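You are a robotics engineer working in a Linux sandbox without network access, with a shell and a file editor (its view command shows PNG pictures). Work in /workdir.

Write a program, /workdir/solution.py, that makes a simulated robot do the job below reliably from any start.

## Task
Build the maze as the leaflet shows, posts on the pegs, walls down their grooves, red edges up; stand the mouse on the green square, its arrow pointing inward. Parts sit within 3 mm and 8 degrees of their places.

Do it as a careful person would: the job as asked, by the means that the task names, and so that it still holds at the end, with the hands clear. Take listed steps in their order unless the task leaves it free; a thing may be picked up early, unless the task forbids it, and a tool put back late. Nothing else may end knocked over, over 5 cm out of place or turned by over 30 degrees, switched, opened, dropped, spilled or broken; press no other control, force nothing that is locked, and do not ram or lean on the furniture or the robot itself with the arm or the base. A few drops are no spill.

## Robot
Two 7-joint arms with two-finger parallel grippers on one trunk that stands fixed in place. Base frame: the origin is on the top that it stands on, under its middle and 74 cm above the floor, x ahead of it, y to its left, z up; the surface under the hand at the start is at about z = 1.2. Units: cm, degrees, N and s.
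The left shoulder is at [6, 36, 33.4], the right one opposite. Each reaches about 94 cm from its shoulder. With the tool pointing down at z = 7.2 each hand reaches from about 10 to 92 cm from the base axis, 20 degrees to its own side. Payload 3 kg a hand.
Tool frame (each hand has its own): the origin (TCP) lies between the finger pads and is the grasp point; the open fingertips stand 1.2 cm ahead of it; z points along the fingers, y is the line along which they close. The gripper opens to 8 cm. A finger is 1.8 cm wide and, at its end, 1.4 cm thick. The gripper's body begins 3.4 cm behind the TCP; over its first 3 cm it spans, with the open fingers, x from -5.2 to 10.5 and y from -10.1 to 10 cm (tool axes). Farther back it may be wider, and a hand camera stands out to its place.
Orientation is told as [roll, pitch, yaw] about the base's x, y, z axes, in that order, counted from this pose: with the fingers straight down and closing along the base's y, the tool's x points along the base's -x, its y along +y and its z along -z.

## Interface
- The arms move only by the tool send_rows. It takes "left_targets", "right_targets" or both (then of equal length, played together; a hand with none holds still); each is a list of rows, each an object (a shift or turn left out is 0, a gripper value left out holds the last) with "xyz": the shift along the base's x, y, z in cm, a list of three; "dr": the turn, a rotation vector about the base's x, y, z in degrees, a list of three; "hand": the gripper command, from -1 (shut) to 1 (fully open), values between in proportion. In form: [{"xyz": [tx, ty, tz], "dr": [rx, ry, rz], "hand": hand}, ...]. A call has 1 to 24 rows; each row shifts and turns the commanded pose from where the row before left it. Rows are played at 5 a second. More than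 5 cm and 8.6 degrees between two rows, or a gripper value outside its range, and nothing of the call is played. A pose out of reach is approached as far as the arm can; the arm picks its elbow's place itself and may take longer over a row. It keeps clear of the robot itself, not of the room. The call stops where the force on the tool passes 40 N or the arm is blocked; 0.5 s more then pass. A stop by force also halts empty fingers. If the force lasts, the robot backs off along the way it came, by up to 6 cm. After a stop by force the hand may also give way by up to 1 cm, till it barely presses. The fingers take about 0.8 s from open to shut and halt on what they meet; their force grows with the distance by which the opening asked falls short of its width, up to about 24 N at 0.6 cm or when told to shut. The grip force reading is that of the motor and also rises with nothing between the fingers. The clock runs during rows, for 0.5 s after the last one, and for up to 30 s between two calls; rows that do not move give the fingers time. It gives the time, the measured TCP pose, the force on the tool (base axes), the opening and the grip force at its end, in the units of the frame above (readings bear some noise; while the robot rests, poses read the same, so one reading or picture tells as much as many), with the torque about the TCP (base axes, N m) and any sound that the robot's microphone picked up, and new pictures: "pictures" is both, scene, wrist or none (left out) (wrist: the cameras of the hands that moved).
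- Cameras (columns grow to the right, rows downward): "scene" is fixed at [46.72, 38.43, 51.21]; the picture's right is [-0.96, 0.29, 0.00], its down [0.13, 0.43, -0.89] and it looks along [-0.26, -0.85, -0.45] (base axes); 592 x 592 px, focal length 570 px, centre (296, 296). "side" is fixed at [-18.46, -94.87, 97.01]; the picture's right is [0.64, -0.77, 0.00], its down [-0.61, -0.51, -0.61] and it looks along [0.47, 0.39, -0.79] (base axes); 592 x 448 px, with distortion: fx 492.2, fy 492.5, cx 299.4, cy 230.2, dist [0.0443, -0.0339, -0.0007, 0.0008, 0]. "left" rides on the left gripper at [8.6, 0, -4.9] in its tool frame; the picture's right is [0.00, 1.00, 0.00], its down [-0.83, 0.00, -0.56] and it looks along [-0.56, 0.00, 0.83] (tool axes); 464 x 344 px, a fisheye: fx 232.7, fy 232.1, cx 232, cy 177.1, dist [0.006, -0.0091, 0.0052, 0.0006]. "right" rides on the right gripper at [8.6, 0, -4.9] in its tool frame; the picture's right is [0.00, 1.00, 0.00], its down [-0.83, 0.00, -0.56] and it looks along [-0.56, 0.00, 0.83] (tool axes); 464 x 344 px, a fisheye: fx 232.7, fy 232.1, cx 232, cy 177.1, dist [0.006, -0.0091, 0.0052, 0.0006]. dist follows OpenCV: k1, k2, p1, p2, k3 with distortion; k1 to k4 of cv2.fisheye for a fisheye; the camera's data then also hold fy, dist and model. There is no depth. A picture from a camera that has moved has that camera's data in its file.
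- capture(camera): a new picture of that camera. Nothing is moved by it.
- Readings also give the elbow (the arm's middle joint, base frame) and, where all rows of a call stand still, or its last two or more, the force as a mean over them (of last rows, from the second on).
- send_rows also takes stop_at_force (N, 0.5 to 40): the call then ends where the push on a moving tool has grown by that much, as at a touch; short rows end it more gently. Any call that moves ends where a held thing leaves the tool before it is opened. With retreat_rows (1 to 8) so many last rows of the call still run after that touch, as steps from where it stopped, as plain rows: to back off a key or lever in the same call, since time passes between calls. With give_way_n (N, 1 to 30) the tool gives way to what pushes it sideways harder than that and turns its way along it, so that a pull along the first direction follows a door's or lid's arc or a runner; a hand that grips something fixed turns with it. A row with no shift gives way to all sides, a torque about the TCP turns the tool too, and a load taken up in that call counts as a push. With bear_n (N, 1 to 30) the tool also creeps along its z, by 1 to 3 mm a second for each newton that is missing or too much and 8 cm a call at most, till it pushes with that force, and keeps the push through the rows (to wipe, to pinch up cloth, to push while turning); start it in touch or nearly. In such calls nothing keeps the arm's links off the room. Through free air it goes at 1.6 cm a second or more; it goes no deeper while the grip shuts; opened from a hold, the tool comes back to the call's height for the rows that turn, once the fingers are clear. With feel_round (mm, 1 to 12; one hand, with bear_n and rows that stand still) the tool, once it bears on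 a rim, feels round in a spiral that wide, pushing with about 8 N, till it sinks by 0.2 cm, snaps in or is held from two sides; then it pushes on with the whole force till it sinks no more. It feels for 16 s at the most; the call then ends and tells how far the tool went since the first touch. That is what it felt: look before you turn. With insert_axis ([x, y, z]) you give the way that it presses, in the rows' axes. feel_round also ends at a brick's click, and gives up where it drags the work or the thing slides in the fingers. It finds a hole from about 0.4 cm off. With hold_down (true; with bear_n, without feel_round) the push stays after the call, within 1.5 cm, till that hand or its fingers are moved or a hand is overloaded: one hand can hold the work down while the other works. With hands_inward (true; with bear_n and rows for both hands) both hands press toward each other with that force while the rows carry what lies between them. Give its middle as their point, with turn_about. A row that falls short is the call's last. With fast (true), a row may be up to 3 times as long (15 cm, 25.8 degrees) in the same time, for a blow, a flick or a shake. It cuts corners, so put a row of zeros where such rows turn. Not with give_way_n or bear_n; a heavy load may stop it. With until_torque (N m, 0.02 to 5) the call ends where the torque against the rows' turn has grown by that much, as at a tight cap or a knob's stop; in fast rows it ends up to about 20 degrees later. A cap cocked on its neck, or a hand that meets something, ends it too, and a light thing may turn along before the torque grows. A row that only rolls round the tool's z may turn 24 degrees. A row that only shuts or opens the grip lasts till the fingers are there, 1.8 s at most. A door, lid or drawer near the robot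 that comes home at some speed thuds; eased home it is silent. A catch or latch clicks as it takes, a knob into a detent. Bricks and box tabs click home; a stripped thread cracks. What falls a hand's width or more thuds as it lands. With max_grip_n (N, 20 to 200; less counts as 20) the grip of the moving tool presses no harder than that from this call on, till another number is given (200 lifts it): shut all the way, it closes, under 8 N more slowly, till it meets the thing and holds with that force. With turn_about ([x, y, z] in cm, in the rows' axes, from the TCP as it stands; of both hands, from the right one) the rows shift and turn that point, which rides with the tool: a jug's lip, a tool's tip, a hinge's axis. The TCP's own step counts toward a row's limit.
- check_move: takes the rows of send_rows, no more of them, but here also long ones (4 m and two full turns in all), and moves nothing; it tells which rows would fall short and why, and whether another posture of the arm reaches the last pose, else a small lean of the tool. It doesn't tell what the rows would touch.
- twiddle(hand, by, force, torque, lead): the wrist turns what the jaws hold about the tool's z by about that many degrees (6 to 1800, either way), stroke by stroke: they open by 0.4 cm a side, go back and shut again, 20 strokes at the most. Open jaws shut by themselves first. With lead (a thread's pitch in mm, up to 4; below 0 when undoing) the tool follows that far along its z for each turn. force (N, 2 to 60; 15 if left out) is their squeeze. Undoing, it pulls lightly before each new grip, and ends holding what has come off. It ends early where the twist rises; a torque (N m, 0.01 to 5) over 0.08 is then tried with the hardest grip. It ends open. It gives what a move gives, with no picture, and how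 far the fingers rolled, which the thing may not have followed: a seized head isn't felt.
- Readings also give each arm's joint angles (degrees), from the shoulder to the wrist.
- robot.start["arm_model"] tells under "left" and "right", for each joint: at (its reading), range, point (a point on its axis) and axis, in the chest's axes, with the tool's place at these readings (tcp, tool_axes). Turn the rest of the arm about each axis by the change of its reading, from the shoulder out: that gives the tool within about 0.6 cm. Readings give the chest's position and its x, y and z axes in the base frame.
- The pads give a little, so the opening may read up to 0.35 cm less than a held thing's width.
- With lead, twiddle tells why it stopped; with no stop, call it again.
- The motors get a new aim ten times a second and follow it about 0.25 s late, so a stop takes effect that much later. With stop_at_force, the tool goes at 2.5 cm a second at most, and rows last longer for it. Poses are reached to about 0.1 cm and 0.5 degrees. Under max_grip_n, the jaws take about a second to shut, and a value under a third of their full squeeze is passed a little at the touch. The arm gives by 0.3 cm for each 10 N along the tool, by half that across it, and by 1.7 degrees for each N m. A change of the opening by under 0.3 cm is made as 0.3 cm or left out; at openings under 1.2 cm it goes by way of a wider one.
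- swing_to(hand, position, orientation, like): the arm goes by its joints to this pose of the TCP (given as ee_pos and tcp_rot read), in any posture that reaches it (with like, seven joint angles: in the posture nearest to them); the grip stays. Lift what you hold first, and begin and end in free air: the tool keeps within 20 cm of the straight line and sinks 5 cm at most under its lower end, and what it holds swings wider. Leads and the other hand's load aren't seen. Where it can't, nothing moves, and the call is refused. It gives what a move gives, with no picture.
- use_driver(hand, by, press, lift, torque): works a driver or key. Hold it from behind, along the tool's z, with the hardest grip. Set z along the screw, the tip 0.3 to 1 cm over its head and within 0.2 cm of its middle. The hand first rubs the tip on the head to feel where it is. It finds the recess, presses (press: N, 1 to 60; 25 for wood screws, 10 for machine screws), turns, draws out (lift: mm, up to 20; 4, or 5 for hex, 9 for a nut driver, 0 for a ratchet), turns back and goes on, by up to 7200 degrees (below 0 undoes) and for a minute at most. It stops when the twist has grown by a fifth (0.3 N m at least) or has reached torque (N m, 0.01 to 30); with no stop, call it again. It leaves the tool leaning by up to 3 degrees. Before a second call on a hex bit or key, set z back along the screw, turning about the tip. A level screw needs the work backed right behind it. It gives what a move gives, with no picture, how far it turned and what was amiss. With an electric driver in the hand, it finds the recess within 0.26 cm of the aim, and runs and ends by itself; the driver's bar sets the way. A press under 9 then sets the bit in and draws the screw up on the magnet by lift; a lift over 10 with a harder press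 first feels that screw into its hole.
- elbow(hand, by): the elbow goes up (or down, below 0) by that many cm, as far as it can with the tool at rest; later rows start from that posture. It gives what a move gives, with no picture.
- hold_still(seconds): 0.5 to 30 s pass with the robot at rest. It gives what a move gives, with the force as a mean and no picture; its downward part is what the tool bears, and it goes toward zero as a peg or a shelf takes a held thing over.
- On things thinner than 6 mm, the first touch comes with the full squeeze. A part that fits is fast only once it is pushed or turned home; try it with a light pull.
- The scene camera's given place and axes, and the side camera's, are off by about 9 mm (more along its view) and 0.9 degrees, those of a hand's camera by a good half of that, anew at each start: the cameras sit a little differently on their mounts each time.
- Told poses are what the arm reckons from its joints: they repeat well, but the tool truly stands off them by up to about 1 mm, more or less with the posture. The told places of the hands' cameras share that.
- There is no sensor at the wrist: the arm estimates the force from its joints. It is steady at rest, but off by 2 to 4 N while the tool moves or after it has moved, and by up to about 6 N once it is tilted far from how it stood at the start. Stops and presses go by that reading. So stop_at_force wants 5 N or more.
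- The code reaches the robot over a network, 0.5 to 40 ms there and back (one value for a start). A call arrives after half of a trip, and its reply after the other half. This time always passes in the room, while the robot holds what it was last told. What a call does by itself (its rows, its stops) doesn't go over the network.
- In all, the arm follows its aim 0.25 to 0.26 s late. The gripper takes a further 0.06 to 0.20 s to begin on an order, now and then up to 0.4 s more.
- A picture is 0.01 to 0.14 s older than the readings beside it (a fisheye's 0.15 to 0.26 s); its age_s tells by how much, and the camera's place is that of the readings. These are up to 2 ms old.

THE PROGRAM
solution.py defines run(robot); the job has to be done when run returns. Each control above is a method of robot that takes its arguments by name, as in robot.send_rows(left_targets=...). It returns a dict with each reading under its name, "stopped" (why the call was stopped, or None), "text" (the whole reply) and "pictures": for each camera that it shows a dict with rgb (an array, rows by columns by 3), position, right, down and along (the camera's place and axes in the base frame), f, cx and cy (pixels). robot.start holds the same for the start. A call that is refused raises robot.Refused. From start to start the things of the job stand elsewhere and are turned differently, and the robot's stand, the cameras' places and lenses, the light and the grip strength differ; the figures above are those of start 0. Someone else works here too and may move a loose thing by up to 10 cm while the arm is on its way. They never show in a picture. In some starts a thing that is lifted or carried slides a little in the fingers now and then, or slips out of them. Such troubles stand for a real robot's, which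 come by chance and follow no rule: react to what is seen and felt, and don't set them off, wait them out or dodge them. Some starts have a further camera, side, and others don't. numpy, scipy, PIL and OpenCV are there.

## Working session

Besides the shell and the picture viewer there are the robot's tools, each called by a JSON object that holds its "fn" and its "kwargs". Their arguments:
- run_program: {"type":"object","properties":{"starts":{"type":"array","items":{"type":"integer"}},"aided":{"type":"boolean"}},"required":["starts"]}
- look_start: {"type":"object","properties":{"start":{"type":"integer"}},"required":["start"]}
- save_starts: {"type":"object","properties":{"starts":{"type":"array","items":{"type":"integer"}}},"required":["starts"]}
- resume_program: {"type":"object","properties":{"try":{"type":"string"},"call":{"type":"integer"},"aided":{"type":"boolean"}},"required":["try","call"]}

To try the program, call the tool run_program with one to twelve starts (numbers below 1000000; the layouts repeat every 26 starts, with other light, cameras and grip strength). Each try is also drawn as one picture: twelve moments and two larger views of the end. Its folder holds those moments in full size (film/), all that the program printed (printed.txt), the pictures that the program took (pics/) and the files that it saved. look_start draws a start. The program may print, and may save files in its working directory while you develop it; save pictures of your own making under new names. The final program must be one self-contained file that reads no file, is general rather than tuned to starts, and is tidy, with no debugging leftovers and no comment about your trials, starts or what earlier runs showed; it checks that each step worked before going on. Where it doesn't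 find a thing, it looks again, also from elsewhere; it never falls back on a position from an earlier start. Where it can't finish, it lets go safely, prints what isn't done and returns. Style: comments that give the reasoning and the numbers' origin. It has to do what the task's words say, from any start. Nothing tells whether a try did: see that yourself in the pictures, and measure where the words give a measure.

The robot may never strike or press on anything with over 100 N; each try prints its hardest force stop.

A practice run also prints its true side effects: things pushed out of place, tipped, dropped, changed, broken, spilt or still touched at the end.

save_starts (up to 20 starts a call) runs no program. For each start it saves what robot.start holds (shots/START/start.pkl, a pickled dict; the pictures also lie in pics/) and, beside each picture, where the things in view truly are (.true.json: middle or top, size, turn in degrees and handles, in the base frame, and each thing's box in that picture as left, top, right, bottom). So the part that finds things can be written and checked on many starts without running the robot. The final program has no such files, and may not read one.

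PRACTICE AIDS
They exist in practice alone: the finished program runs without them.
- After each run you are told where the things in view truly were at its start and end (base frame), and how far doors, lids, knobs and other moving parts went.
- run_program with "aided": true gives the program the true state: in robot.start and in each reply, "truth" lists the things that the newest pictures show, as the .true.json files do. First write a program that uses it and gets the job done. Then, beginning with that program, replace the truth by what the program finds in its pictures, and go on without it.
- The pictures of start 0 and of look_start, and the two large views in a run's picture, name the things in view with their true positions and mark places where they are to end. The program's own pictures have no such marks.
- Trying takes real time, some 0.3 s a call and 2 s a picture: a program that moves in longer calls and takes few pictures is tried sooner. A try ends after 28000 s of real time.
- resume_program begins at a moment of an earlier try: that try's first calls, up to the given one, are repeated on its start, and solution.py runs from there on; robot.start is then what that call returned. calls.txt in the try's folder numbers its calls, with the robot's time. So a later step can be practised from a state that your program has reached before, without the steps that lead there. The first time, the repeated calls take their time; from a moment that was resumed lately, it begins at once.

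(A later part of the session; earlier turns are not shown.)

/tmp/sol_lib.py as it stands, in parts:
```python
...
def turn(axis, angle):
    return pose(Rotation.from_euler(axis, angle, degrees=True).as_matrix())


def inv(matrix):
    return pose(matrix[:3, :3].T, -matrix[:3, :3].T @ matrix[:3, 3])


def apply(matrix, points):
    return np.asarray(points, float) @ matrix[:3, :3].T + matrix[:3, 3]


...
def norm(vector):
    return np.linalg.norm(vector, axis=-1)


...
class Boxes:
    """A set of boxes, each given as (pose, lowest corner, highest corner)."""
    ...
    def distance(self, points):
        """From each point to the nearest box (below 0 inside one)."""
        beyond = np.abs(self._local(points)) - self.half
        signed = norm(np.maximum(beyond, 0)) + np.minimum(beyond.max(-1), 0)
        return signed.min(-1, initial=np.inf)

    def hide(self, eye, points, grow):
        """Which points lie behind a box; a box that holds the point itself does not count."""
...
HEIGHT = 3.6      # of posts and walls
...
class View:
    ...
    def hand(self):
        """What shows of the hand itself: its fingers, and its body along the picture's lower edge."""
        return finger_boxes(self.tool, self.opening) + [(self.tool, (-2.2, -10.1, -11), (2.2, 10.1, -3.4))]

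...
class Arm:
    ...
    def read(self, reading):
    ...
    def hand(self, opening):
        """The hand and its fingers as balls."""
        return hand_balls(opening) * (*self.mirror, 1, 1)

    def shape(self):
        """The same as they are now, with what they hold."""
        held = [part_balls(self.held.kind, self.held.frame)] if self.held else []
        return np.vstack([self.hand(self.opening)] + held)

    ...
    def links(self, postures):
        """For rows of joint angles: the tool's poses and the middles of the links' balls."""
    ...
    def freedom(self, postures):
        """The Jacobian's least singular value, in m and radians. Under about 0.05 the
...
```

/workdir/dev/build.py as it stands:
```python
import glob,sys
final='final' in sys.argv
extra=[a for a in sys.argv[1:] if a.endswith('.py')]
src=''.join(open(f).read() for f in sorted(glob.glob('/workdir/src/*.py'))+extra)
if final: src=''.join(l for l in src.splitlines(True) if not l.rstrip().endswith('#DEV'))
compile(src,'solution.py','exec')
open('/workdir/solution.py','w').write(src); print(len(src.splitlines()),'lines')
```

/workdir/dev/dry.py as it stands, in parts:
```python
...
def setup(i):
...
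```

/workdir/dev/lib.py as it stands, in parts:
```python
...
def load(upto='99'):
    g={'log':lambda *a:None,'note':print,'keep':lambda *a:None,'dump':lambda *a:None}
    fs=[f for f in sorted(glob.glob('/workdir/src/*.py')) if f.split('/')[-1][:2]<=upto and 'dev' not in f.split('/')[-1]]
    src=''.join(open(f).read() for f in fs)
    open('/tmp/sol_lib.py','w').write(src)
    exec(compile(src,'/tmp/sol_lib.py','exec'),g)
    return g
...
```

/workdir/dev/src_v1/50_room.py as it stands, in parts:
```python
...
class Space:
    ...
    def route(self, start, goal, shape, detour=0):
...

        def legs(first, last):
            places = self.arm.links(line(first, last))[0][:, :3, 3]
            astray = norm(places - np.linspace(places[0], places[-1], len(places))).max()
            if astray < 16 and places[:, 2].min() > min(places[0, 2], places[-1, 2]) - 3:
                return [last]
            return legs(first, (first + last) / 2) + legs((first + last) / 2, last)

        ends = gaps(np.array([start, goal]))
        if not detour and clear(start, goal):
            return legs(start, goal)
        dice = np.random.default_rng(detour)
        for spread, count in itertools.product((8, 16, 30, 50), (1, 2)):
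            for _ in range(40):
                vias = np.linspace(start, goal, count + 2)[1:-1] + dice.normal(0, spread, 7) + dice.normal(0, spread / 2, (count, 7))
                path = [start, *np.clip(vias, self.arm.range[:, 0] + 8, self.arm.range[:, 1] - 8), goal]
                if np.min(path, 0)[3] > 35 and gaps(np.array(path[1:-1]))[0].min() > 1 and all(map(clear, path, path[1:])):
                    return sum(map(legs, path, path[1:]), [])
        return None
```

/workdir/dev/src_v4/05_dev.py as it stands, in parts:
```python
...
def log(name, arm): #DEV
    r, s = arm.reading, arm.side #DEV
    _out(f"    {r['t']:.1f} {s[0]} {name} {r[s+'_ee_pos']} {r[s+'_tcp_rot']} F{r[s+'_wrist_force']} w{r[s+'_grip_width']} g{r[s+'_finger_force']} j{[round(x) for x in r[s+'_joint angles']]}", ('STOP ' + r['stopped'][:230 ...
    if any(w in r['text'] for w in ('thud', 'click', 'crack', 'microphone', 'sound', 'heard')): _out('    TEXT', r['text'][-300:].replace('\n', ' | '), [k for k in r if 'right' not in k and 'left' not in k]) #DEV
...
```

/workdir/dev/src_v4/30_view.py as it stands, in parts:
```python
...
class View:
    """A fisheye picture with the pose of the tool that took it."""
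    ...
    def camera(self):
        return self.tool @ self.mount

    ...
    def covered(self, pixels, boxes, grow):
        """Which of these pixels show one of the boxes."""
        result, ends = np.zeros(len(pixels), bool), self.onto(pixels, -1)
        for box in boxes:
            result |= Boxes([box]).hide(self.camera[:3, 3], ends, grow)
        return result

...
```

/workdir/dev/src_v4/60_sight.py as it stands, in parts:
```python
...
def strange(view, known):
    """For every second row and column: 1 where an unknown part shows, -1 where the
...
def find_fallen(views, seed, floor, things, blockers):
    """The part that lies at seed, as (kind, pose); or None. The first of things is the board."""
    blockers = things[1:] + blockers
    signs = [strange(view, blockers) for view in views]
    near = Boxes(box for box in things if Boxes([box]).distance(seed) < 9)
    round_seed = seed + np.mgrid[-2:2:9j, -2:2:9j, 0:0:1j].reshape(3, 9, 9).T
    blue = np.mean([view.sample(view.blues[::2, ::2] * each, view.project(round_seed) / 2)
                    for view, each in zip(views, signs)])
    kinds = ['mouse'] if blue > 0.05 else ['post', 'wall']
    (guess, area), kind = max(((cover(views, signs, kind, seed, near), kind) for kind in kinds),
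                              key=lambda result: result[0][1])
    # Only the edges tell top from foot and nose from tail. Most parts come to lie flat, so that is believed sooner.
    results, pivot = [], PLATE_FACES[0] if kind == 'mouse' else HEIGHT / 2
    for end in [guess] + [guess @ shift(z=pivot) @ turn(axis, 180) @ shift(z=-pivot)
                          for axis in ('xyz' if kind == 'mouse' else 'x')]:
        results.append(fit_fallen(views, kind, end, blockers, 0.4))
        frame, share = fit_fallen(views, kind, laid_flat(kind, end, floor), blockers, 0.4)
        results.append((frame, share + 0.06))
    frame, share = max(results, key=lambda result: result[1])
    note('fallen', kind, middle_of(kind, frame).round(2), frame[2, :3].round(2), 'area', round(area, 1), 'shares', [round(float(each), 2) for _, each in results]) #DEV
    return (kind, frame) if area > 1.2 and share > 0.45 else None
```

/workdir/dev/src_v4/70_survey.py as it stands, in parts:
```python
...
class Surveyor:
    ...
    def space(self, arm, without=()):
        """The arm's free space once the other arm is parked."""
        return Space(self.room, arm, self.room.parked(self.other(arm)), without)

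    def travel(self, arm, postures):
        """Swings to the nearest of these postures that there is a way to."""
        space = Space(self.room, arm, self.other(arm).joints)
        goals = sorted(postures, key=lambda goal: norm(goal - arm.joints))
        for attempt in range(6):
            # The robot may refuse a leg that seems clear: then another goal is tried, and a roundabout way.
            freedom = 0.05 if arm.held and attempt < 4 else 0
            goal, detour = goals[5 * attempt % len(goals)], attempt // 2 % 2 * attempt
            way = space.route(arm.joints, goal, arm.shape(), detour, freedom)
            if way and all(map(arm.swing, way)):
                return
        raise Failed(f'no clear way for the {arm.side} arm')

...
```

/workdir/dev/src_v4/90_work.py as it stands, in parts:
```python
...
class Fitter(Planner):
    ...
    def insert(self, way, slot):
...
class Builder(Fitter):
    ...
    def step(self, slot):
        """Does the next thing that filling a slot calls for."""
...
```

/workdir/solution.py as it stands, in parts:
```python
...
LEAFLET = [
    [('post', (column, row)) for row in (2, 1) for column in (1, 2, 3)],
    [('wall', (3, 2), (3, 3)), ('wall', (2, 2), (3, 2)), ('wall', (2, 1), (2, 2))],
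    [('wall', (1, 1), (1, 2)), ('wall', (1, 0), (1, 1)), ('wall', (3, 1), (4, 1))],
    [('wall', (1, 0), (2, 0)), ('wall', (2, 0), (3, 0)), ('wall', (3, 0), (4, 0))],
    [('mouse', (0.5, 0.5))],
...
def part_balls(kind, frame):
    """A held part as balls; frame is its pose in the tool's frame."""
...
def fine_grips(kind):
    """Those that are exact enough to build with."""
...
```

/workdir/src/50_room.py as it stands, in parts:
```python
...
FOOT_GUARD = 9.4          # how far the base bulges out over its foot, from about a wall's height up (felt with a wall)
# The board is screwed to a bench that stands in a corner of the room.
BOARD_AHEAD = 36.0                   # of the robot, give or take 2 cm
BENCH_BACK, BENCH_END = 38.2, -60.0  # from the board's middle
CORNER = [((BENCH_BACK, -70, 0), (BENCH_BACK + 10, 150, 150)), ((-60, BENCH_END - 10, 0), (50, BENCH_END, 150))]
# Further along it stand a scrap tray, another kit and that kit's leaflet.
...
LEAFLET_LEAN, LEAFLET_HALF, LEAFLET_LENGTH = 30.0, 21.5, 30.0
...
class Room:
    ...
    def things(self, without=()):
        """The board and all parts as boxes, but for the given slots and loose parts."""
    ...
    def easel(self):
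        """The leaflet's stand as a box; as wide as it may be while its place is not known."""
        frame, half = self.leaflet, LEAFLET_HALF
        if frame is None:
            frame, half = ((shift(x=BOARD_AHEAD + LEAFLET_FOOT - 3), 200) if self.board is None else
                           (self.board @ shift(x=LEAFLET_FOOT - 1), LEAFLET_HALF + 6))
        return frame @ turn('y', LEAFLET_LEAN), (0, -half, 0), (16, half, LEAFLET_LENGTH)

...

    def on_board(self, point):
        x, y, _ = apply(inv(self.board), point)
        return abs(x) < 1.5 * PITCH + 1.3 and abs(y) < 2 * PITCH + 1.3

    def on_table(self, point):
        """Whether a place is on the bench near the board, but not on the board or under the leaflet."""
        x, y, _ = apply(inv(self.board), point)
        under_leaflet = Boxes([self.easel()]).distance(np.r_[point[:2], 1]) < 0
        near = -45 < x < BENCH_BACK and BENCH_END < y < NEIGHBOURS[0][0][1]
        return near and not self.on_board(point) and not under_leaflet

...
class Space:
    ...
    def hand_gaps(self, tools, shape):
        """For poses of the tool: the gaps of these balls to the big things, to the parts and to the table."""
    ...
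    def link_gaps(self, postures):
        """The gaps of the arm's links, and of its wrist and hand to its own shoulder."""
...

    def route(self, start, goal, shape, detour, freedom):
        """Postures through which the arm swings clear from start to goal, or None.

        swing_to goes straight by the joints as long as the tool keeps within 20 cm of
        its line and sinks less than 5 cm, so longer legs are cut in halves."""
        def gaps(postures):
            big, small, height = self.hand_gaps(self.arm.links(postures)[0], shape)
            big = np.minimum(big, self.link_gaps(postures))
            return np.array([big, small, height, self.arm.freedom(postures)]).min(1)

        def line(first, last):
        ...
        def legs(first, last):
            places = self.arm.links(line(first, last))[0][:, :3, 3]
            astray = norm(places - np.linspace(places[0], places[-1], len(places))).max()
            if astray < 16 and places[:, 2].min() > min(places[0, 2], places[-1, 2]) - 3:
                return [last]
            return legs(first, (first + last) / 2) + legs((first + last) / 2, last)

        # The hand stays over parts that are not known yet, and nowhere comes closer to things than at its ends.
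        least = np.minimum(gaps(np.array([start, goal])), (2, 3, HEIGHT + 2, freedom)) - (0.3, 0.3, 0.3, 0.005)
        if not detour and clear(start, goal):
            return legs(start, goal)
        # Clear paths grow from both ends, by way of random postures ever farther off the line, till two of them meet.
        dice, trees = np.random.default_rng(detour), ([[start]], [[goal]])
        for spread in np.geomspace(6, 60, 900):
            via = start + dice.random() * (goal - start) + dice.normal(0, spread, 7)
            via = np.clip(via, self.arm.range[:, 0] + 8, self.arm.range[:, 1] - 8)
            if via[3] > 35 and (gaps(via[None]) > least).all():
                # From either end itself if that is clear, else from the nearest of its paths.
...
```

```bash
cd /workdir && grep -n "#\|STOP\|TEXT" runs/061_start1132/log.txt | grep -v "view v\|sight board\|adjust\|seen " | cut -c1-230 | head -70
```

```text
8:  # board share 0.8556521739130435 [ 36.34 -39.25   0.82  -0.27  -0.28  -0.5 ]
13:  # board share 0.8511530398322851 [ 36.12 -38.56  -0.19   0.05   0.31  -0.54]
18:  # board share 0.8711943793911007 [ 3.638e+01 -3.862e+01 -3.000e-02  1.300e-01  2.200e-01 -4.100e-01]
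26:  # leaflet [18.39  1.01 -0.   -0.    0.    0.95] 1.0
29:  # search [62. -3. 20.] 30 missing 2 doubt 365.6
38:  # fallen wall [62.29 -1.12  0.5 ] [-0.  1.  0.] area 25.7 shares [0.75, 0.81, 0.48, 0.5]
47:  # new mouse [ 15.8 -59.6   0. ] 72
48:  # search [ 36. -72.   0.] 42 missing 0 doubt 270.7
49:  # PLAN ('wall', (3, 0), (4, 0)) right wall [62.3 -1.1  0.5] ([2.3, 1.1, 1.8], [0.0, 0.0, -1.0], 20, 0, 0) 6.32 relay
55:  # again [ 0.1   0.   -0.06 -0.   -0.19  0.  ] 0.8
61:  # PUT AWAY right wall
68:  # board share 0.7648401826484018 [ 36.54 -39.38   0.16  -0.25  -0.18  -0.28]
74:  # board share 0.8061224489795918 [ 36.53 -38.51  -0.1   -0.07  -0.25  -0.18]
82:  # meeting cost 3.5851771970603186
94:  # held [-0.16  0.13  0.02 -0.    0.13 -0.12] 0.87 0.87 
97:  # held [-0.14  0.12  0.01  0.03  0.1  -0.07] 0.85 0.87 
102:  # PUT AWAY left wall
108:  # held [-0.03 -0.    0.07 -0.03  0.12 -0.  ] 0.44 0.57 
110:    866.2 l rows [42.31, 5.37, 3.01] [-0.1, -12.4, -179.9] F[0.2, -0.1, 2.8] w0.92 g44.3 j[-24, 50, 57, 130, -54, 46, -108] STOP stopped in row 14 (left hand): the force on the tool changed by as much as was asked; the command
111:  # set down [-0.01  -0.059 -0.016]
115:  # PLAN ('wall', (3, 0), (4, 0)) right wall [40.5  5.4  1.8] ([0.0, 0.0, 2.8], [0.0, 1.0, 0.0], 24, 0, 0) 2.54 direct short 0.0
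124:  # again [-0.  0. -0.  0.  0. -0.] 1.0
129:    897.5 r SLIPPED [50.71, -38.39, 14.17] [2.5, 14.3, -46.2] F[-1.7, -7.1, 2.3] w0.0 g34.5 j[-10, 7, 4, 140, 16, 43, 28] STOP stopped (right hand): the held thing left the tool; the commanded pose is now the measured one
131:  # LOSS a wall slipped out of the fingers [ 51.3 -38.5  11.5  -1.8 -10.  -46.6]
134:  # search [ 51. -38.  11.] 30 missing 1 doubt 341.3
141:  # search [ 36. -72.   0.] 42 missing 1 doubt 269.5
147:  # search [37. -6.  0.] 42 missing 1 doubt 194.9
154:  # fallen wall [ 57.64 -25.57   0.5 ] [ 0.  1. -0.] area 19.4 shares [0.13, 0.15, 0.09, 0.15]
161:  # search [ 40. -87.   2.] 36 missing 1 doubt 146.9
169:  # search [61.  1.  2.] 36 missing 1 doubt 115.3
175:  # search [13.  9.  2.] 36 missing 1 doubt 79.0
182:  # search [ 60. -71.   2.] 36 missing 1 doubt 62.9
190:  # search [ 12. -55.   2.] 36 missing 1 doubt 41.2
197:  # search [ 44. -55.   2.] 36 missing 1 doubt 32.3
200:  # search [  9. -15.   2.] 28 missing 1 doubt 23.6
214:  # search [49.  5.  2.] 28 missing 1 doubt 14.8
220:  # search [  8. -87.   2.] 28 missing 1 doubt 9.5
224:  # search [ 61. -11.   2.] 28 missing 1 doubt 6.9
232:  # fallen wall [ 57.52 -25.14   0.5 ] [-0. -1.  0.] area 20.4 shares [0.08, 0.14, 0.12, 0.15]
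241:  # fallen wall [ 57.29 -27.04   0.5 ] [ 0. -1.  0.] area 18.7 shares [0.13, 0.13, 0.11, 0.14]
249:  # fallen wall [ 57.47 -25.73   0.5 ] [ 0. -1. -0.] area 20.3 shares [0.13, 0.13, 0.15, 0.16]
252:  # search [ 44. -51.   2.] 28 missing 1 doubt 5.0
255:  # search [ 44. -51.   2.] 28 missing 1 doubt 4.3
258:  # search [9. 9. 2.] 28 missing 1 doubt 3.0
264:  # search [ 60. -91.   2.] 28 missing 1 doubt 2.4
269:  # search [ 44. -51.   2.] 28 missing 1 doubt 1.8
273:  # search [ 24. -39.   2.] 28 missing 1 doubt 1.3
276:  # search [ 44. -55.   2.] 28 missing 1 doubt 1.2
279:  # search [ 48. -43.   2.] 28 missing 1 doubt 1.1
289:  # fallen wall [ 57.6 -18.3   0.5] [-0.  1.  0.] area 14.4 shares [0.25, 0.27, 0.18, 0.17]
298:  # fallen wall [ 57.64 -18.12   0.5 ] [ 0. -1.  0.] area 15.3 shares [0.13, 0.18, 0.17, 0.24]
302:  # search [ 12. -91.   2.] 28 missing 1 doubt 0.9
306:  # search [ 32. -63.   2.] 28 missing 1 doubt 0.7
310:  # search [25. 13.  2.] 28 missing 1 doubt 0.4
313:  # search [65. -7.  2.] 28 missing 1 doubt 0.2
318:  # search [ 48. -43.   2.] 28 missing 1 doubt 0.2
321:  # search [ 9. 13.  2.] 28 missing 1 doubt 0.2
325:  # search [ 48. -43.   2.] 28 missing 1 doubt 0.2
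334:  # fallen wall [ 57.16 -27.07   0.5 ] [0. 1. 0.] area 18.6 shares [0.11, 0.15, 0.15, 0.15]
337:  # search [ 48. -43.   2.] 28 missing 1 doubt 0.1
338:  # NO PLAN [('mouse', array([ 15.8, -59.7,   1.1]))]
341:  # search [ 36. -39.   0.] 30 missing 1 doubt 324.3
348:  # search [ 36. -72.   0.] 42 missing 1 doubt 253.4
354:  # search [36. -6.  0.] 42 missing 1 doubt 182.7
363:  # fallen wall [ 57.2  -18.08   0.5 ] [ 0.  1. -0.] area 13.8 shares [0.22, 0.23, 0.16, 0.18]
374:  # fallen wall [ 57.87 -25.81   0.5 ] [ 0.  1. -0.] area 18.5 shares [0.11, 0.13, 0.1, 0.13]
380:  # search [25.  9.  2.] 36 missing 1 doubt 136.5
385:  # search [ 12. -87.   2.] 36 missing 1 doubt 108.8
391:  # search [ 60. -87.   2.] 36 missing 1 doubt 90.7
398:  # search [ 52. -63.   2.] 36 missing 1 doubt 70.4
```

View /workdir/runs/061_start1132/film.png

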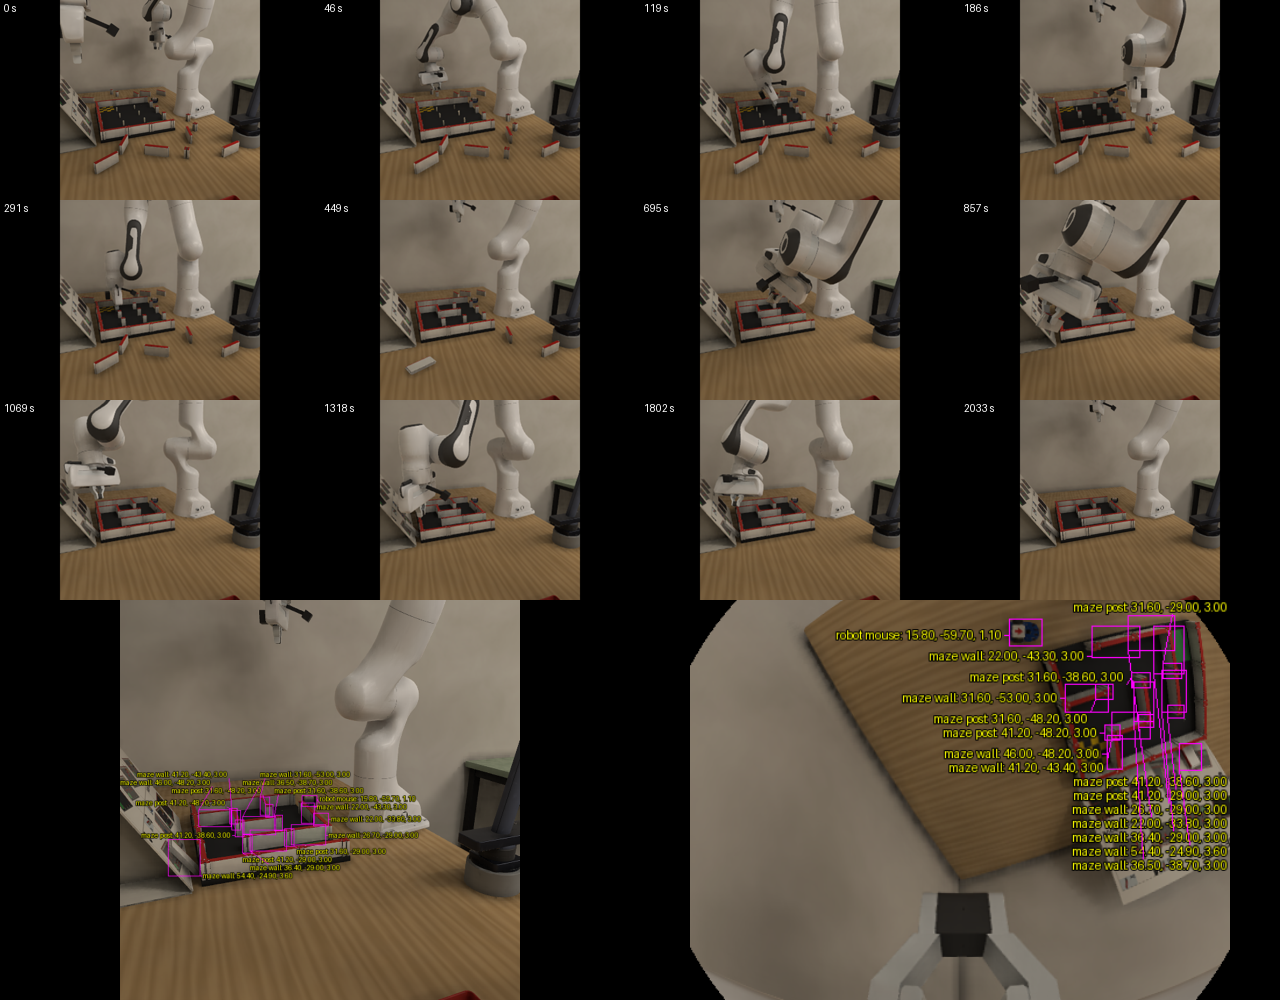

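```bash
cd /workdir && export OMP_NUM_THREADS=1 && sed -n 124,156p runs/061_start1132/log.txt | cut -c1-150; ls runs/061_start1132/fallen*.pkl | head -20; cat > /tmp/mf.py <<'E'
import pickle, sys, numpy as np, cv2
d=pickle.load(open(sys.argv[1],'rb')); ims=[v['pic']['rgb'] for v in d[0]]
while len(ims)<4: ims.append(ims[0]*0)
print(d[1],d[2])
cv2.imwrite('/tmp/m.png', np.vstack([np.hstack(ims[:2]),np.hstack(ims[2:])])[...,::-1])
E
python /tmp/mf.py $(ls runs/061_start1132/fallen*.pkl | sed -n 2p)
```

```text
  # again [-0.  0. -0.  0.  0. -0.] 1.0
    891.3 r rows [40.55, 5.46, 6.03] [-0.2, 24.2, -0.5] F[2.8, 0.0, 0.8] w2.01 g0.0 j[22, 35, 25, 115, 4, 50, 42] 
    893.2 r rows [40.62, 5.48, 2.87] [0.0, 23.7, -0.4] F[1.8, 0.8, 0.4] w2.01 g0.0 j[23, 39, 24, 115, 2, 46, 42] 
    894.4 r rows [40.62, 5.48, 2.87] [0.0, 23.6, -0.4] F[1.8, 0.9, 0.6] w0.92 g43.5 j[23, 39, 24, 115, 2, 46, 42] 
    895.9 r rows [40.64, 5.42, 9.3] [-0.2, 24.2, -0.5] F[2.2, 2.3, -1.1] w0.92 g43.9 j[21, 31, 26, 116, 5, 53, 42] 
    897.5 r SLIPPED [50.71, -38.39, 14.17] [2.5, 14.3, -46.2] F[-1.7, -7.1, 2.3] w0.0 g34.5 j[-10, 7, 4, 140, 16, 43, 28] STOP stopped (right hand): t
    898.3 r rows [50.86, -38.21, 14.21] [2.3, 14.4, -46.0] F[1.4, 0.4, 1.1] w0.0 g34.0 j[-10, 7, 4, 140, 15, 44, 28] 
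  # LOSS a wall slipped out of the fingers [ 51.3 -38.5  11.5  -1.8 -10.  -46.6]
    900.1 r swing(1) [53.21, -41.92, 21.86] [-0.5, 34.4, -60.8] F[1.0, 0.2, 2.4] w0.0 g33.2 j[-16, 10, 0, 122, 24, 75, 33] 
  # view v019 cpu 47
  # search [ 51. -38.  11.] 30 missing 1 doubt 341.3
    904.7 r swing(0) [36.29, -75.62, 33.9] [-0.4, 34.7, -90.8] F[1.2, 1.2, 2.6] w0.0 g33.5 j[-39, 11, -22, 103, 20, 98, 26] 
  # view v020 cpu 50
  # sight board 0.82 [-0.016 -0.018 -0.025 -0.019 -0.005 -0.026]
  # adjust [ 36.471 -38.564   0.      0.      0.     -0.098] [-0.097  0.277  0.663 -0.371  0.511 -0.459  0.554 -0.031 -0.071  0.162
  0.499 -0.184] [-0.3 -0.3 -0.4 -0.1 -0.1 -0.2]
  #   seen mouse [ 15.84 -59.7    0.  ] 68.2 0.87
  # search [ 36. -72.   0.] 42 missing 1 doubt 269.5
    910.4 r swing(1) [40.52, -5.52, 33.9] [-0.7, 34.6, -0.8] F[2.2, -0.8, -0.9] w0.0 g33.9 j[11, 3, 22, 113, 17, 94, 31] 
  # view v021 cpu 52
  # sight board 0.89 [-0.029 -0.08  -0.032  0.046  0.007  0.02 ]
  # adjust [ 36.47  -38.567   0.      0.      0.     -0.076] [-0.081  0.275  0.658 -0.376  0.505 -0.482  0.549 -0.035 -0.072  0.162
  0.504 -0.199] [-0.3 -1.6 -0.6  0.4  0.   0.2]
  # search [37. -6.  0.] 42 missing 1 doubt 194.9
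    915.6 r swing(6) [51.41, -28.33, 12.85] [-0.8, 34.6, -121.1] F[1.7, 1.8, 2.0] w0.0 g33.9 j[-1, 7, 9, 147, 82, 26, 52] 
  # view v022 cpu 54
    920.0 r swing(3) [50.1, -22.95, 12.88] [-0.2, 0.7, -30.7] F[1.2, 0.9, 0.3] w0.0 g34.2 j[10, 7, 6, 145, -1, 29, 48] 
  # view v023 cpu 54
    923.5 r swing(2) [50.15, -26.84, 12.86] [0.0, 0.5, 29.2] F[2.3, 2.9, 1.2] w0.0 g34.0 j[3, 6, 9, 147, -2, 28, -16] 
  # view v024 cpu 55
  # fallen wall [ 57.64 -25.57   0.5 ] [ 0.  1. -0.] area 19.4 shares [0.13, 0.15, 0.09, 0.15]
    929.4 r swing(2) [42.38, -83.14, 27.84] [-0.8, 34.6, 59.4] F[2.2, 1.5, -1.7] w0.0 g34.3 j[-25, 9, -21, 120, -42, 49, -78] 
  # view v025 cpu 57
runs/061_start1132/fallen009.pkl
runs/061_start1132/fallen024.pkl
runs/061_start1132/fallen039.pkl
runs/061_start1132/fallen042.pkl
runs/061_start1132/fallen045.pkl
runs/061_start1132/fallen056.pkl
runs/061_start1132/fallen059.pkl
runs/061_start1132/fallen069.pkl
runs/061_start1132/fallen077.pkl
runs/061_start1132/fallen081.pkl
runs/061_start1132/fallen089.pkl
runs/061_start1132/fallen105.pkl
runs/061_start1132/fallen117.pkl
runs/061_start1132/fallen137.pkl
runs/061_start1132/fallen140.pkl
runs/061_start1132/fallen143.pkl
runs/061_start1132/fallen153.pkl
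[ 53.76070404 -25.10333061   1.8       ] 0.0
```

View /tmp/m.png

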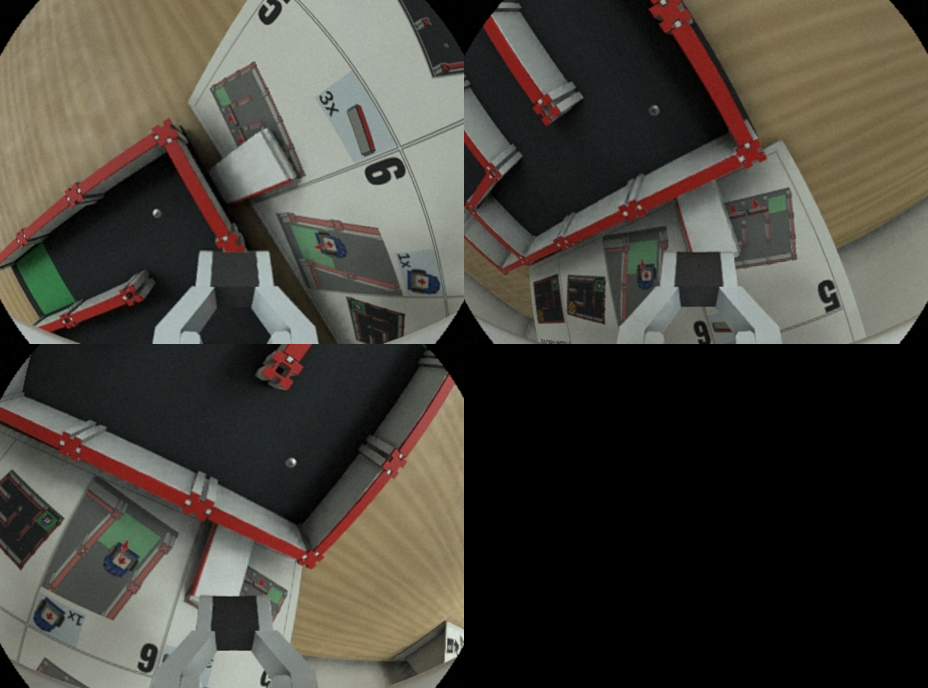

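```bash
cd /workdir && export OMP_NUM_THREADS=1 && python - <<'E'
import sys; sys.path.insert(0,'dev'); from sub import sub
sub('src/30_view.py','''        for box in boxes:
            result |= Boxes([box]).hide(self.camera[:3, 3], ends, grow)
''','''        for box in (Boxes([each]) for each in boxes):
            result |= box.hide(self.camera[:3, 3], ends, grow) | (box.distance(ends) < 2 * grow)
''')
sub('src/60_sight.py','''    blockers = things[1:] + blockers
    signs = [strange(view, blockers) for view in views]
    near = Boxes(box for box in things if Boxes([box]).distance(seed) < 9)
''','''    near = Boxes(box for box in things + blockers if Boxes([box]).distance(seed) < 9)
    blockers = things[1:] + blockers
    signs = [strange(view, blockers) for view in views]
''')
E
cat > dev/t29.py <<'E'
import sys; sys.path.insert(0,'dev')
from dry import *
import glob
for f in sorted(glob.glob('runs/061_start1132/fallen*.pkl'))[:8]:
    d=pickle.load(open(f,'rb')); vs=[View(v['pic'],v['tool'],v['mount'],v['opening']) for v in d[0]]
    print(f[-7:],len(vs),d[1].round(1),end=' ')
    r=find_fallen(vs,*d[1:])
    if f.endswith('024.pkl'):
        ims=[np.kron((strange(v,d[3][1:]+d[4])*127+128).astype(np.uint8),np.ones((2,2),np.uint8)) for v in vs]
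        cv2.imwrite('/tmp/m.png',np.hstack(ims))
E
timeout 200 python dev/t29.py
```

```text
009.pkl 4 [62.1 -1.1  1.8] fallen wall [62.29 -1.12  0.5 ] [-0.  1.  0.] area 25.7 shares [0.75, 0.81, 0.48, 0.5]
024.pkl 3 [ 53.8 -25.1   1.8] fallen wall [ 54.97 -23.1    0.5 ] [-0.  1.  0.] area 1.7 shares [0.09, 0.28, 0.17, 0.19]
039.pkl 3 [ 53.8 -24.7   1.8] fallen wall [ 54.56 -22.78   1.8 ] [ 0.  0. -1.] area 1.8 shares [0.11, 0.12, 0.18, 0.19]
042.pkl 3 [ 53.8 -25.3   1.8] fallen wall [ 55.38 -22.72   0.5 ] [-0. -1.  0.] area 1.6 shares [0.14, 0.17, 0.16, 0.21]
045.pkl 3 [ 53.6 -24.7   1.8] fallen wall [ 55.29 -23.22   0.5 ] [ 0. -1.  0.] area 1.9 shares [0.07, 0.19, 0.1, 0.2]
056.pkl 3 [ 53.9 -18.7   1.8] fallen wall [ 54.99 -20.43   1.8 ] [-0. -0.  1.] area 1.7 shares [0.2, 0.21, 0.2, 0.19]
059.pkl 3 [ 54.  -19.2   1.8] fallen wall [ 55.03 -20.47   1.55] [0.04 0.63 0.77] area 1.6 shares [0.25, 0.18, 0.22, 0.2]
069.pkl 3 [ 53.6 -25.4   1.8] fallen post [ 53.64 -25.1    1.84] [-0.19 -0.98 -0.01] area 1.7 shares [0.13, 0.15, 0.28, 0.22]
```

View /tmp/m.png

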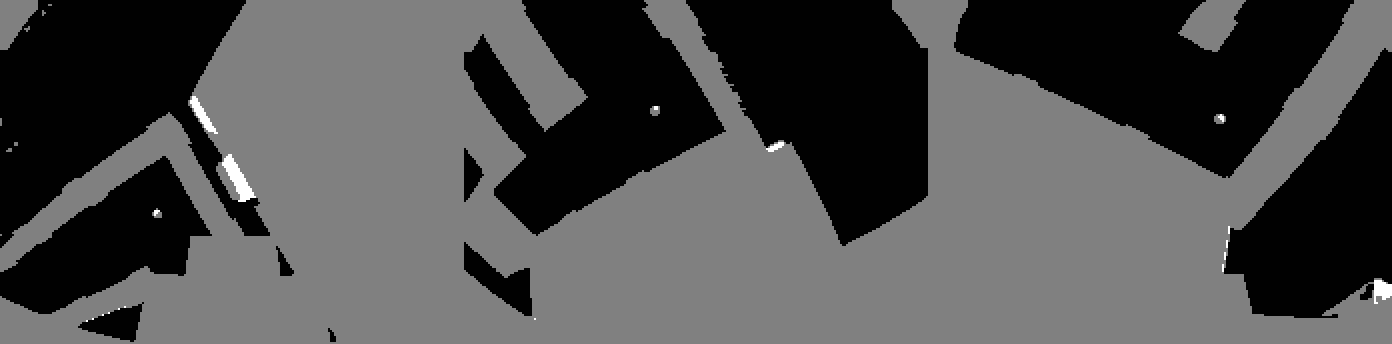

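```bash
cd /workdir && export OMP_NUM_THREADS=1 && python - <<'E'
import sys; sys.path.insert(0,'dev'); from sub import sub
sub('src/50_room.py','''    def on_board(self, point):
''','''    def off_traps(self, points):
        """How far points stay, level, from where a part that falls is hardly to be got back:
        the leaflet, which would shed it behind the board, and a strip along the room's walls."""
        x, y, _ = apply(inv(self.board), points).T
        ahead, aside, _ = apply(inv(self.easel()[0] @ turn('y', -LEAFLET_LEAN)), points).T
        leaflet = np.hypot(np.maximum(-ahead, 0), np.maximum(np.abs(aside) - LEAFLET_HALF, 0))
        return np.minimum(leaflet, np.minimum(BENCH_BACK - x, y - BENCH_END) - 6)

    def on_board(self, point):
''')
sub('src/50_room.py','''    def route(self, start, goal, shape, detour, freedom):
        """Postures through which the arm swings clear from start to goal, or None.
''','''    def route(self, start, goal, shape, detour, freedom, berth=0):
        """Postures through which the arm swings clear from start to goal, or None. The tool gives
        traps this berth.
''')
sub('src/50_room.py','''            big, small, height = self.hand_gaps(self.arm.links(postures)[0], shape)
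            big = np.minimum(big, self.link_gaps(postures))
            return np.array([big, small, height, self.arm.freedom(postures)]).min(1)
''','''            tools = self.arm.links(postures)[0]
            big, small, height = self.hand_gaps(tools, shape)
            big = np.minimum(big, self.link_gaps(postures))
            traps = self.room.off_traps(tools[:, :3, 3]) if berth else np.zeros(len(tools))
            return np.array([big, small, height, self.arm.freedom(postures), traps]).min(1)
''')
sub('src/50_room.py','''        least = np.minimum(gaps(np.array([start, goal])), (2, 3, HEIGHT + 2, freedom)) - (0.3, 0.3, 0.3, 0.005)
''','''        least = np.minimum(gaps(np.array([start, goal])), (2, 3, HEIGHT + 2, freedom, berth))
        least -= (0.3, 0.3, 0.3, 0.005, 2)
''')
sub('src/70_survey.py','''            way = space.route(arm.joints, goal, arm.shape(), detour, freedom)
''','''            # A part that falls in a swing flies on and slides by about a hand's width.
            way = arm.held and not attempt and space.route(arm.joints, goal, arm.shape(), detour, freedom, 12)
            way = way or space.route(arm.joints, goal, arm.shape(), detour, freedom)
''')
E
cat > dev/t30.py <<'E'
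import sys; sys.path.insert(0,'dev')
from dry import *
import glob,re
rows=[]
for d in sorted(glob.glob('runs/059_start*'))[int(sys.argv[1])::2]:
    n=int(d.split('start')[1]); P=setup(n%26); room=P.room; room.loose=[]
    last={}; seqs=[]; cur=None
    for l in open(d+'/log.txt'):
        m=re.match(r'\s+[\d.]+ ([rl]) (\w+).* w([\d.]+) g([\d.]+) j(\[.*?\])',l)
        if not m: continue
        s,name,w,g,j=m.groups(); j=np.array(eval(j),float)
        if name=='swing' and float(g)>35 and float(w)>0.5:
            if cur is None: cur=(s,[last[s]]); seqs.append(cur)
            cur[1].append(j)
        else: cur=None
        last[s]=j
    for s,js in seqs:
        arm=P.arms[s=='l']; sp=P.space(arm)
        def ev(js):
            q=np.vstack([np.linspace(a,b,20) for a,b in zip(js,js[1:])]); p=arm.links(q)[0][:,:3,3]
            t=room.off_traps(p); step=norm(np.diff(p,axis=0))
            return t.min(), step.sum(), step[t[1:]<6].sum(), len(js)-1, p[:,2].max()
        t0=time.time(); w=sp.route(js[0],js[-1],arm.hand(1.0),0,0.05,12)
        rows.append(ev(js)+(ev([js[0]]+w) if w else (np.nan,)*5)+(time.time()-t0,))
r=np.array(rows); ok=~np.isnan(r[:,5])
print(len(r),'carries; no route',(~ok).sum(),'old <6:',(r[:,0]<6).sum(),'new <6:',(r[ok,5]<6).sum())
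print('old len,near,legs,zmax',r[ok,1:5].mean(0).round(2),'new',r[ok,6:10].mean(0).round(2),'cpu mean/max',r[:,10].mean().round(2),r[:,10].max().round(1))
E
(timeout 300 python dev/t30.py 0 > /tmp/a.txt 2>&1 & timeout 300 python dev/t30.py 1 > /tmp/b.txt 2>&1; wait); cat /tmp/a.txt /tmp/b.txt
```

```text
38 carries; no route 0 old <6: 22 new <6: 1
old len,near,legs,zmax [66.79 16.57  2.47 20.72] new [49.74  0.15  1.89 12.42] cpu mean/max 0.63 7.9
58 carries; no route 0 old <6: 30 new <6: 3
old len,near,legs,zmax [61.26 12.98  2.28 19.  ] new [55.44  0.39  2.12 15.54] cpu mean/max 0.91 8.2
```

```bash
cd /workdir && export OMP_NUM_THREADS=1 && python - <<'E'
import sys; sys.path.insert(0,'dev'); from sub import sub
sub('src/50_room.py','''        """How far points stay, level, from where a part that falls is hardly to be got back:
        the leaflet, which would shed it behind the board, and a strip along the room's walls."""
        x, y, _ = apply(inv(self.board), points).T
        ahead, aside, _ = apply(inv(self.easel()[0] @ turn('y', -LEAFLET_LEAN)), points).T
        leaflet = np.hypot(np.maximum(-ahead, 0), np.maximum(np.abs(aside) - LEAFLET_HALF, 0))
        return np.minimum(leaflet, np.minimum(BENCH_BACK - x, y - BENCH_END) - 6)
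''','''        """How far points stay, level, beyond a berth round the places where a fallen part is hard to get back:
        the leaflet, which sheds it behind the board, the bench's edges and the arms' bases.
        A part that falls in a swing flies and slides on by about 10 cm."""
        x, y, _ = apply(inv(self.board), points).T
        ahead, aside, _ = apply(inv(self.easel()[0] @ turn('y', -LEAFLET_LEAN)), points).T
        return [np.hypot(np.maximum(-ahead, 0), np.maximum(np.abs(aside) - LEAFLET_HALF, 0)) - 12,
                np.min([BENCH_BACK - x, x - BENCH_FRONT, y - BENCH_END], 0) - 18,
                norm(points[:, None, :2] - self.feet).min(1) - FOOT_GUARD - 8]
''')
sub('src/50_room.py','''BOARD_AHEAD = 36.0                   # of the robot, give or take 2 cm
BENCH_BACK, BENCH_END = 38.2, -60.0  # from the board's middle
''','''BOARD_AHEAD = 36.0                                       # of the robot, give or take 2 cm
BENCH_FRONT, BENCH_BACK, BENCH_END = -45.0, 38.2, -60.0  # from the board's middle
''')
sub('src/50_room.py','near = -45 < x < BENCH_BACK','near = BENCH_FRONT < x < BENCH_BACK')
sub('src/50_room.py','''freedom, berth=0):
        """Postures through which the arm swings clear from start to goal, or None. The tool gives
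        traps this berth.
''','''freedom, wary=False):
        """Postures through which the arm swings clear from start to goal, or None; if wary, also clear of traps.
''')
sub('src/50_room.py','''            traps = self.room.off_traps(tools[:, :3, 3]) if berth else np.zeros(len(tools))
            return np.array([big, small, height, self.arm.freedom(postures), traps]).min(1)
''','''            traps = self.room.off_traps(tools[:, :3, 3]) if wary else []
            return np.array([big, small, height, self.arm.freedom(postures), *traps]).min(1)
''')
sub('src/50_room.py','''        least = np.minimum(gaps(np.array([start, goal])), (2, 3, HEIGHT + 2, freedom, berth))
        least -= (0.3, 0.3, 0.3, 0.005, 2)
''','''        ends = gaps(np.array([start, goal]))
        least = np.r_[np.minimum(ends[:4], (2, 3, HEIGHT + 2, freedom)) - (0.3, 0.3, 0.3, 0.005),
                      np.minimum(ends[4:], 0) - 2]
''')
sub('src/70_survey.py','''            # A part that falls in a swing flies on and slides by about a hand's width.
            way = arm.held and not attempt and space.route(arm.joints, goal, arm.shape(), detour, freedom, 12)
            way = way or space.route(arm.joints, goal, arm.shape(), detour, freedom)
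''','''            route = functools.partial(space.route, arm.joints, goal, arm.shape(), detour, freedom)
            way = arm.held and attempt < 3 and route(wary=True) or route()
''')
s=open('dev/t30.py').read()
s=s.replace("t=room.off_traps(p);","t=np.min(room.off_traps(p)[:2],0)+12;").replace("0.05,12)","0.05,True)").replace("float(g)>35","float(g)>25")
open('dev/t30.py','w').write(s)
E
(timeout 400 python dev/t30.py 0 > /tmp/a.txt 2>&1 & timeout 400 python dev/t30.py 1 > /tmp/b.txt 2>&1; wait); cat /tmp/a.txt /tmp/b.txt
```

```text
70 carries; no route 0 old <6: 40 new <6: 3
old len,near,legs,zmax [61.56 14.25  2.26 19.87] new [46.88  0.1   1.73 12.3 ] cpu mean/max 0.3 5.7
119 carries; no route 0 old <6: 64 new <6: 5
old len,near,legs,zmax [60.23 12.81  2.15 19.55] new [50.64  0.25  1.95 14.35] cpu mean/max 0.44 5.4
```

```bash
cd /workdir && export OMP_NUM_THREADS=1 && python - <<'E'
s=open('dev/t30.py').read()
s=s.replace("room.loose=[]","room.built=[s for st in LEAFLET[:3] for s in st]")
s=s.replace("arm.hand(1.0)","np.vstack([arm.hand(1.0),part_balls('wall',inv(fine_grips('wall')[0].holding))])")
open('dev/t30.py','w').write(s)
E
(timeout 400 python dev/t30.py 0 > /tmp/a.txt 2>&1 & timeout 400 python dev/t30.py 1 > /tmp/b.txt 2>&1; wait); cat /tmp/a.txt /tmp/b.txt; python dev/build.py final; awk 'length>120 {print FILENAME": "FNR}' solution.py; grep -n "DEV\|note(\|log(\|dump(" solution.py | head; python -m pyflakes solution.py 2>&1 | head
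```

```text
70 carries; no route 0 old <6: 40 new <6: 3
old len,near,legs,zmax [61.56 14.25  2.26 19.87] new [53.07  0.29  2.37 15.12] cpu mean/max 0.41 6.0
119 carries; no route 0 old <6: 64 new <6: 5
old len,near,legs,zmax [60.23 12.81  2.15 19.55] new [53.13  0.24  2.24 16.02] cpu mean/max 0.53 6.1
2422 lines
python3.13: No module named pyflakes
```

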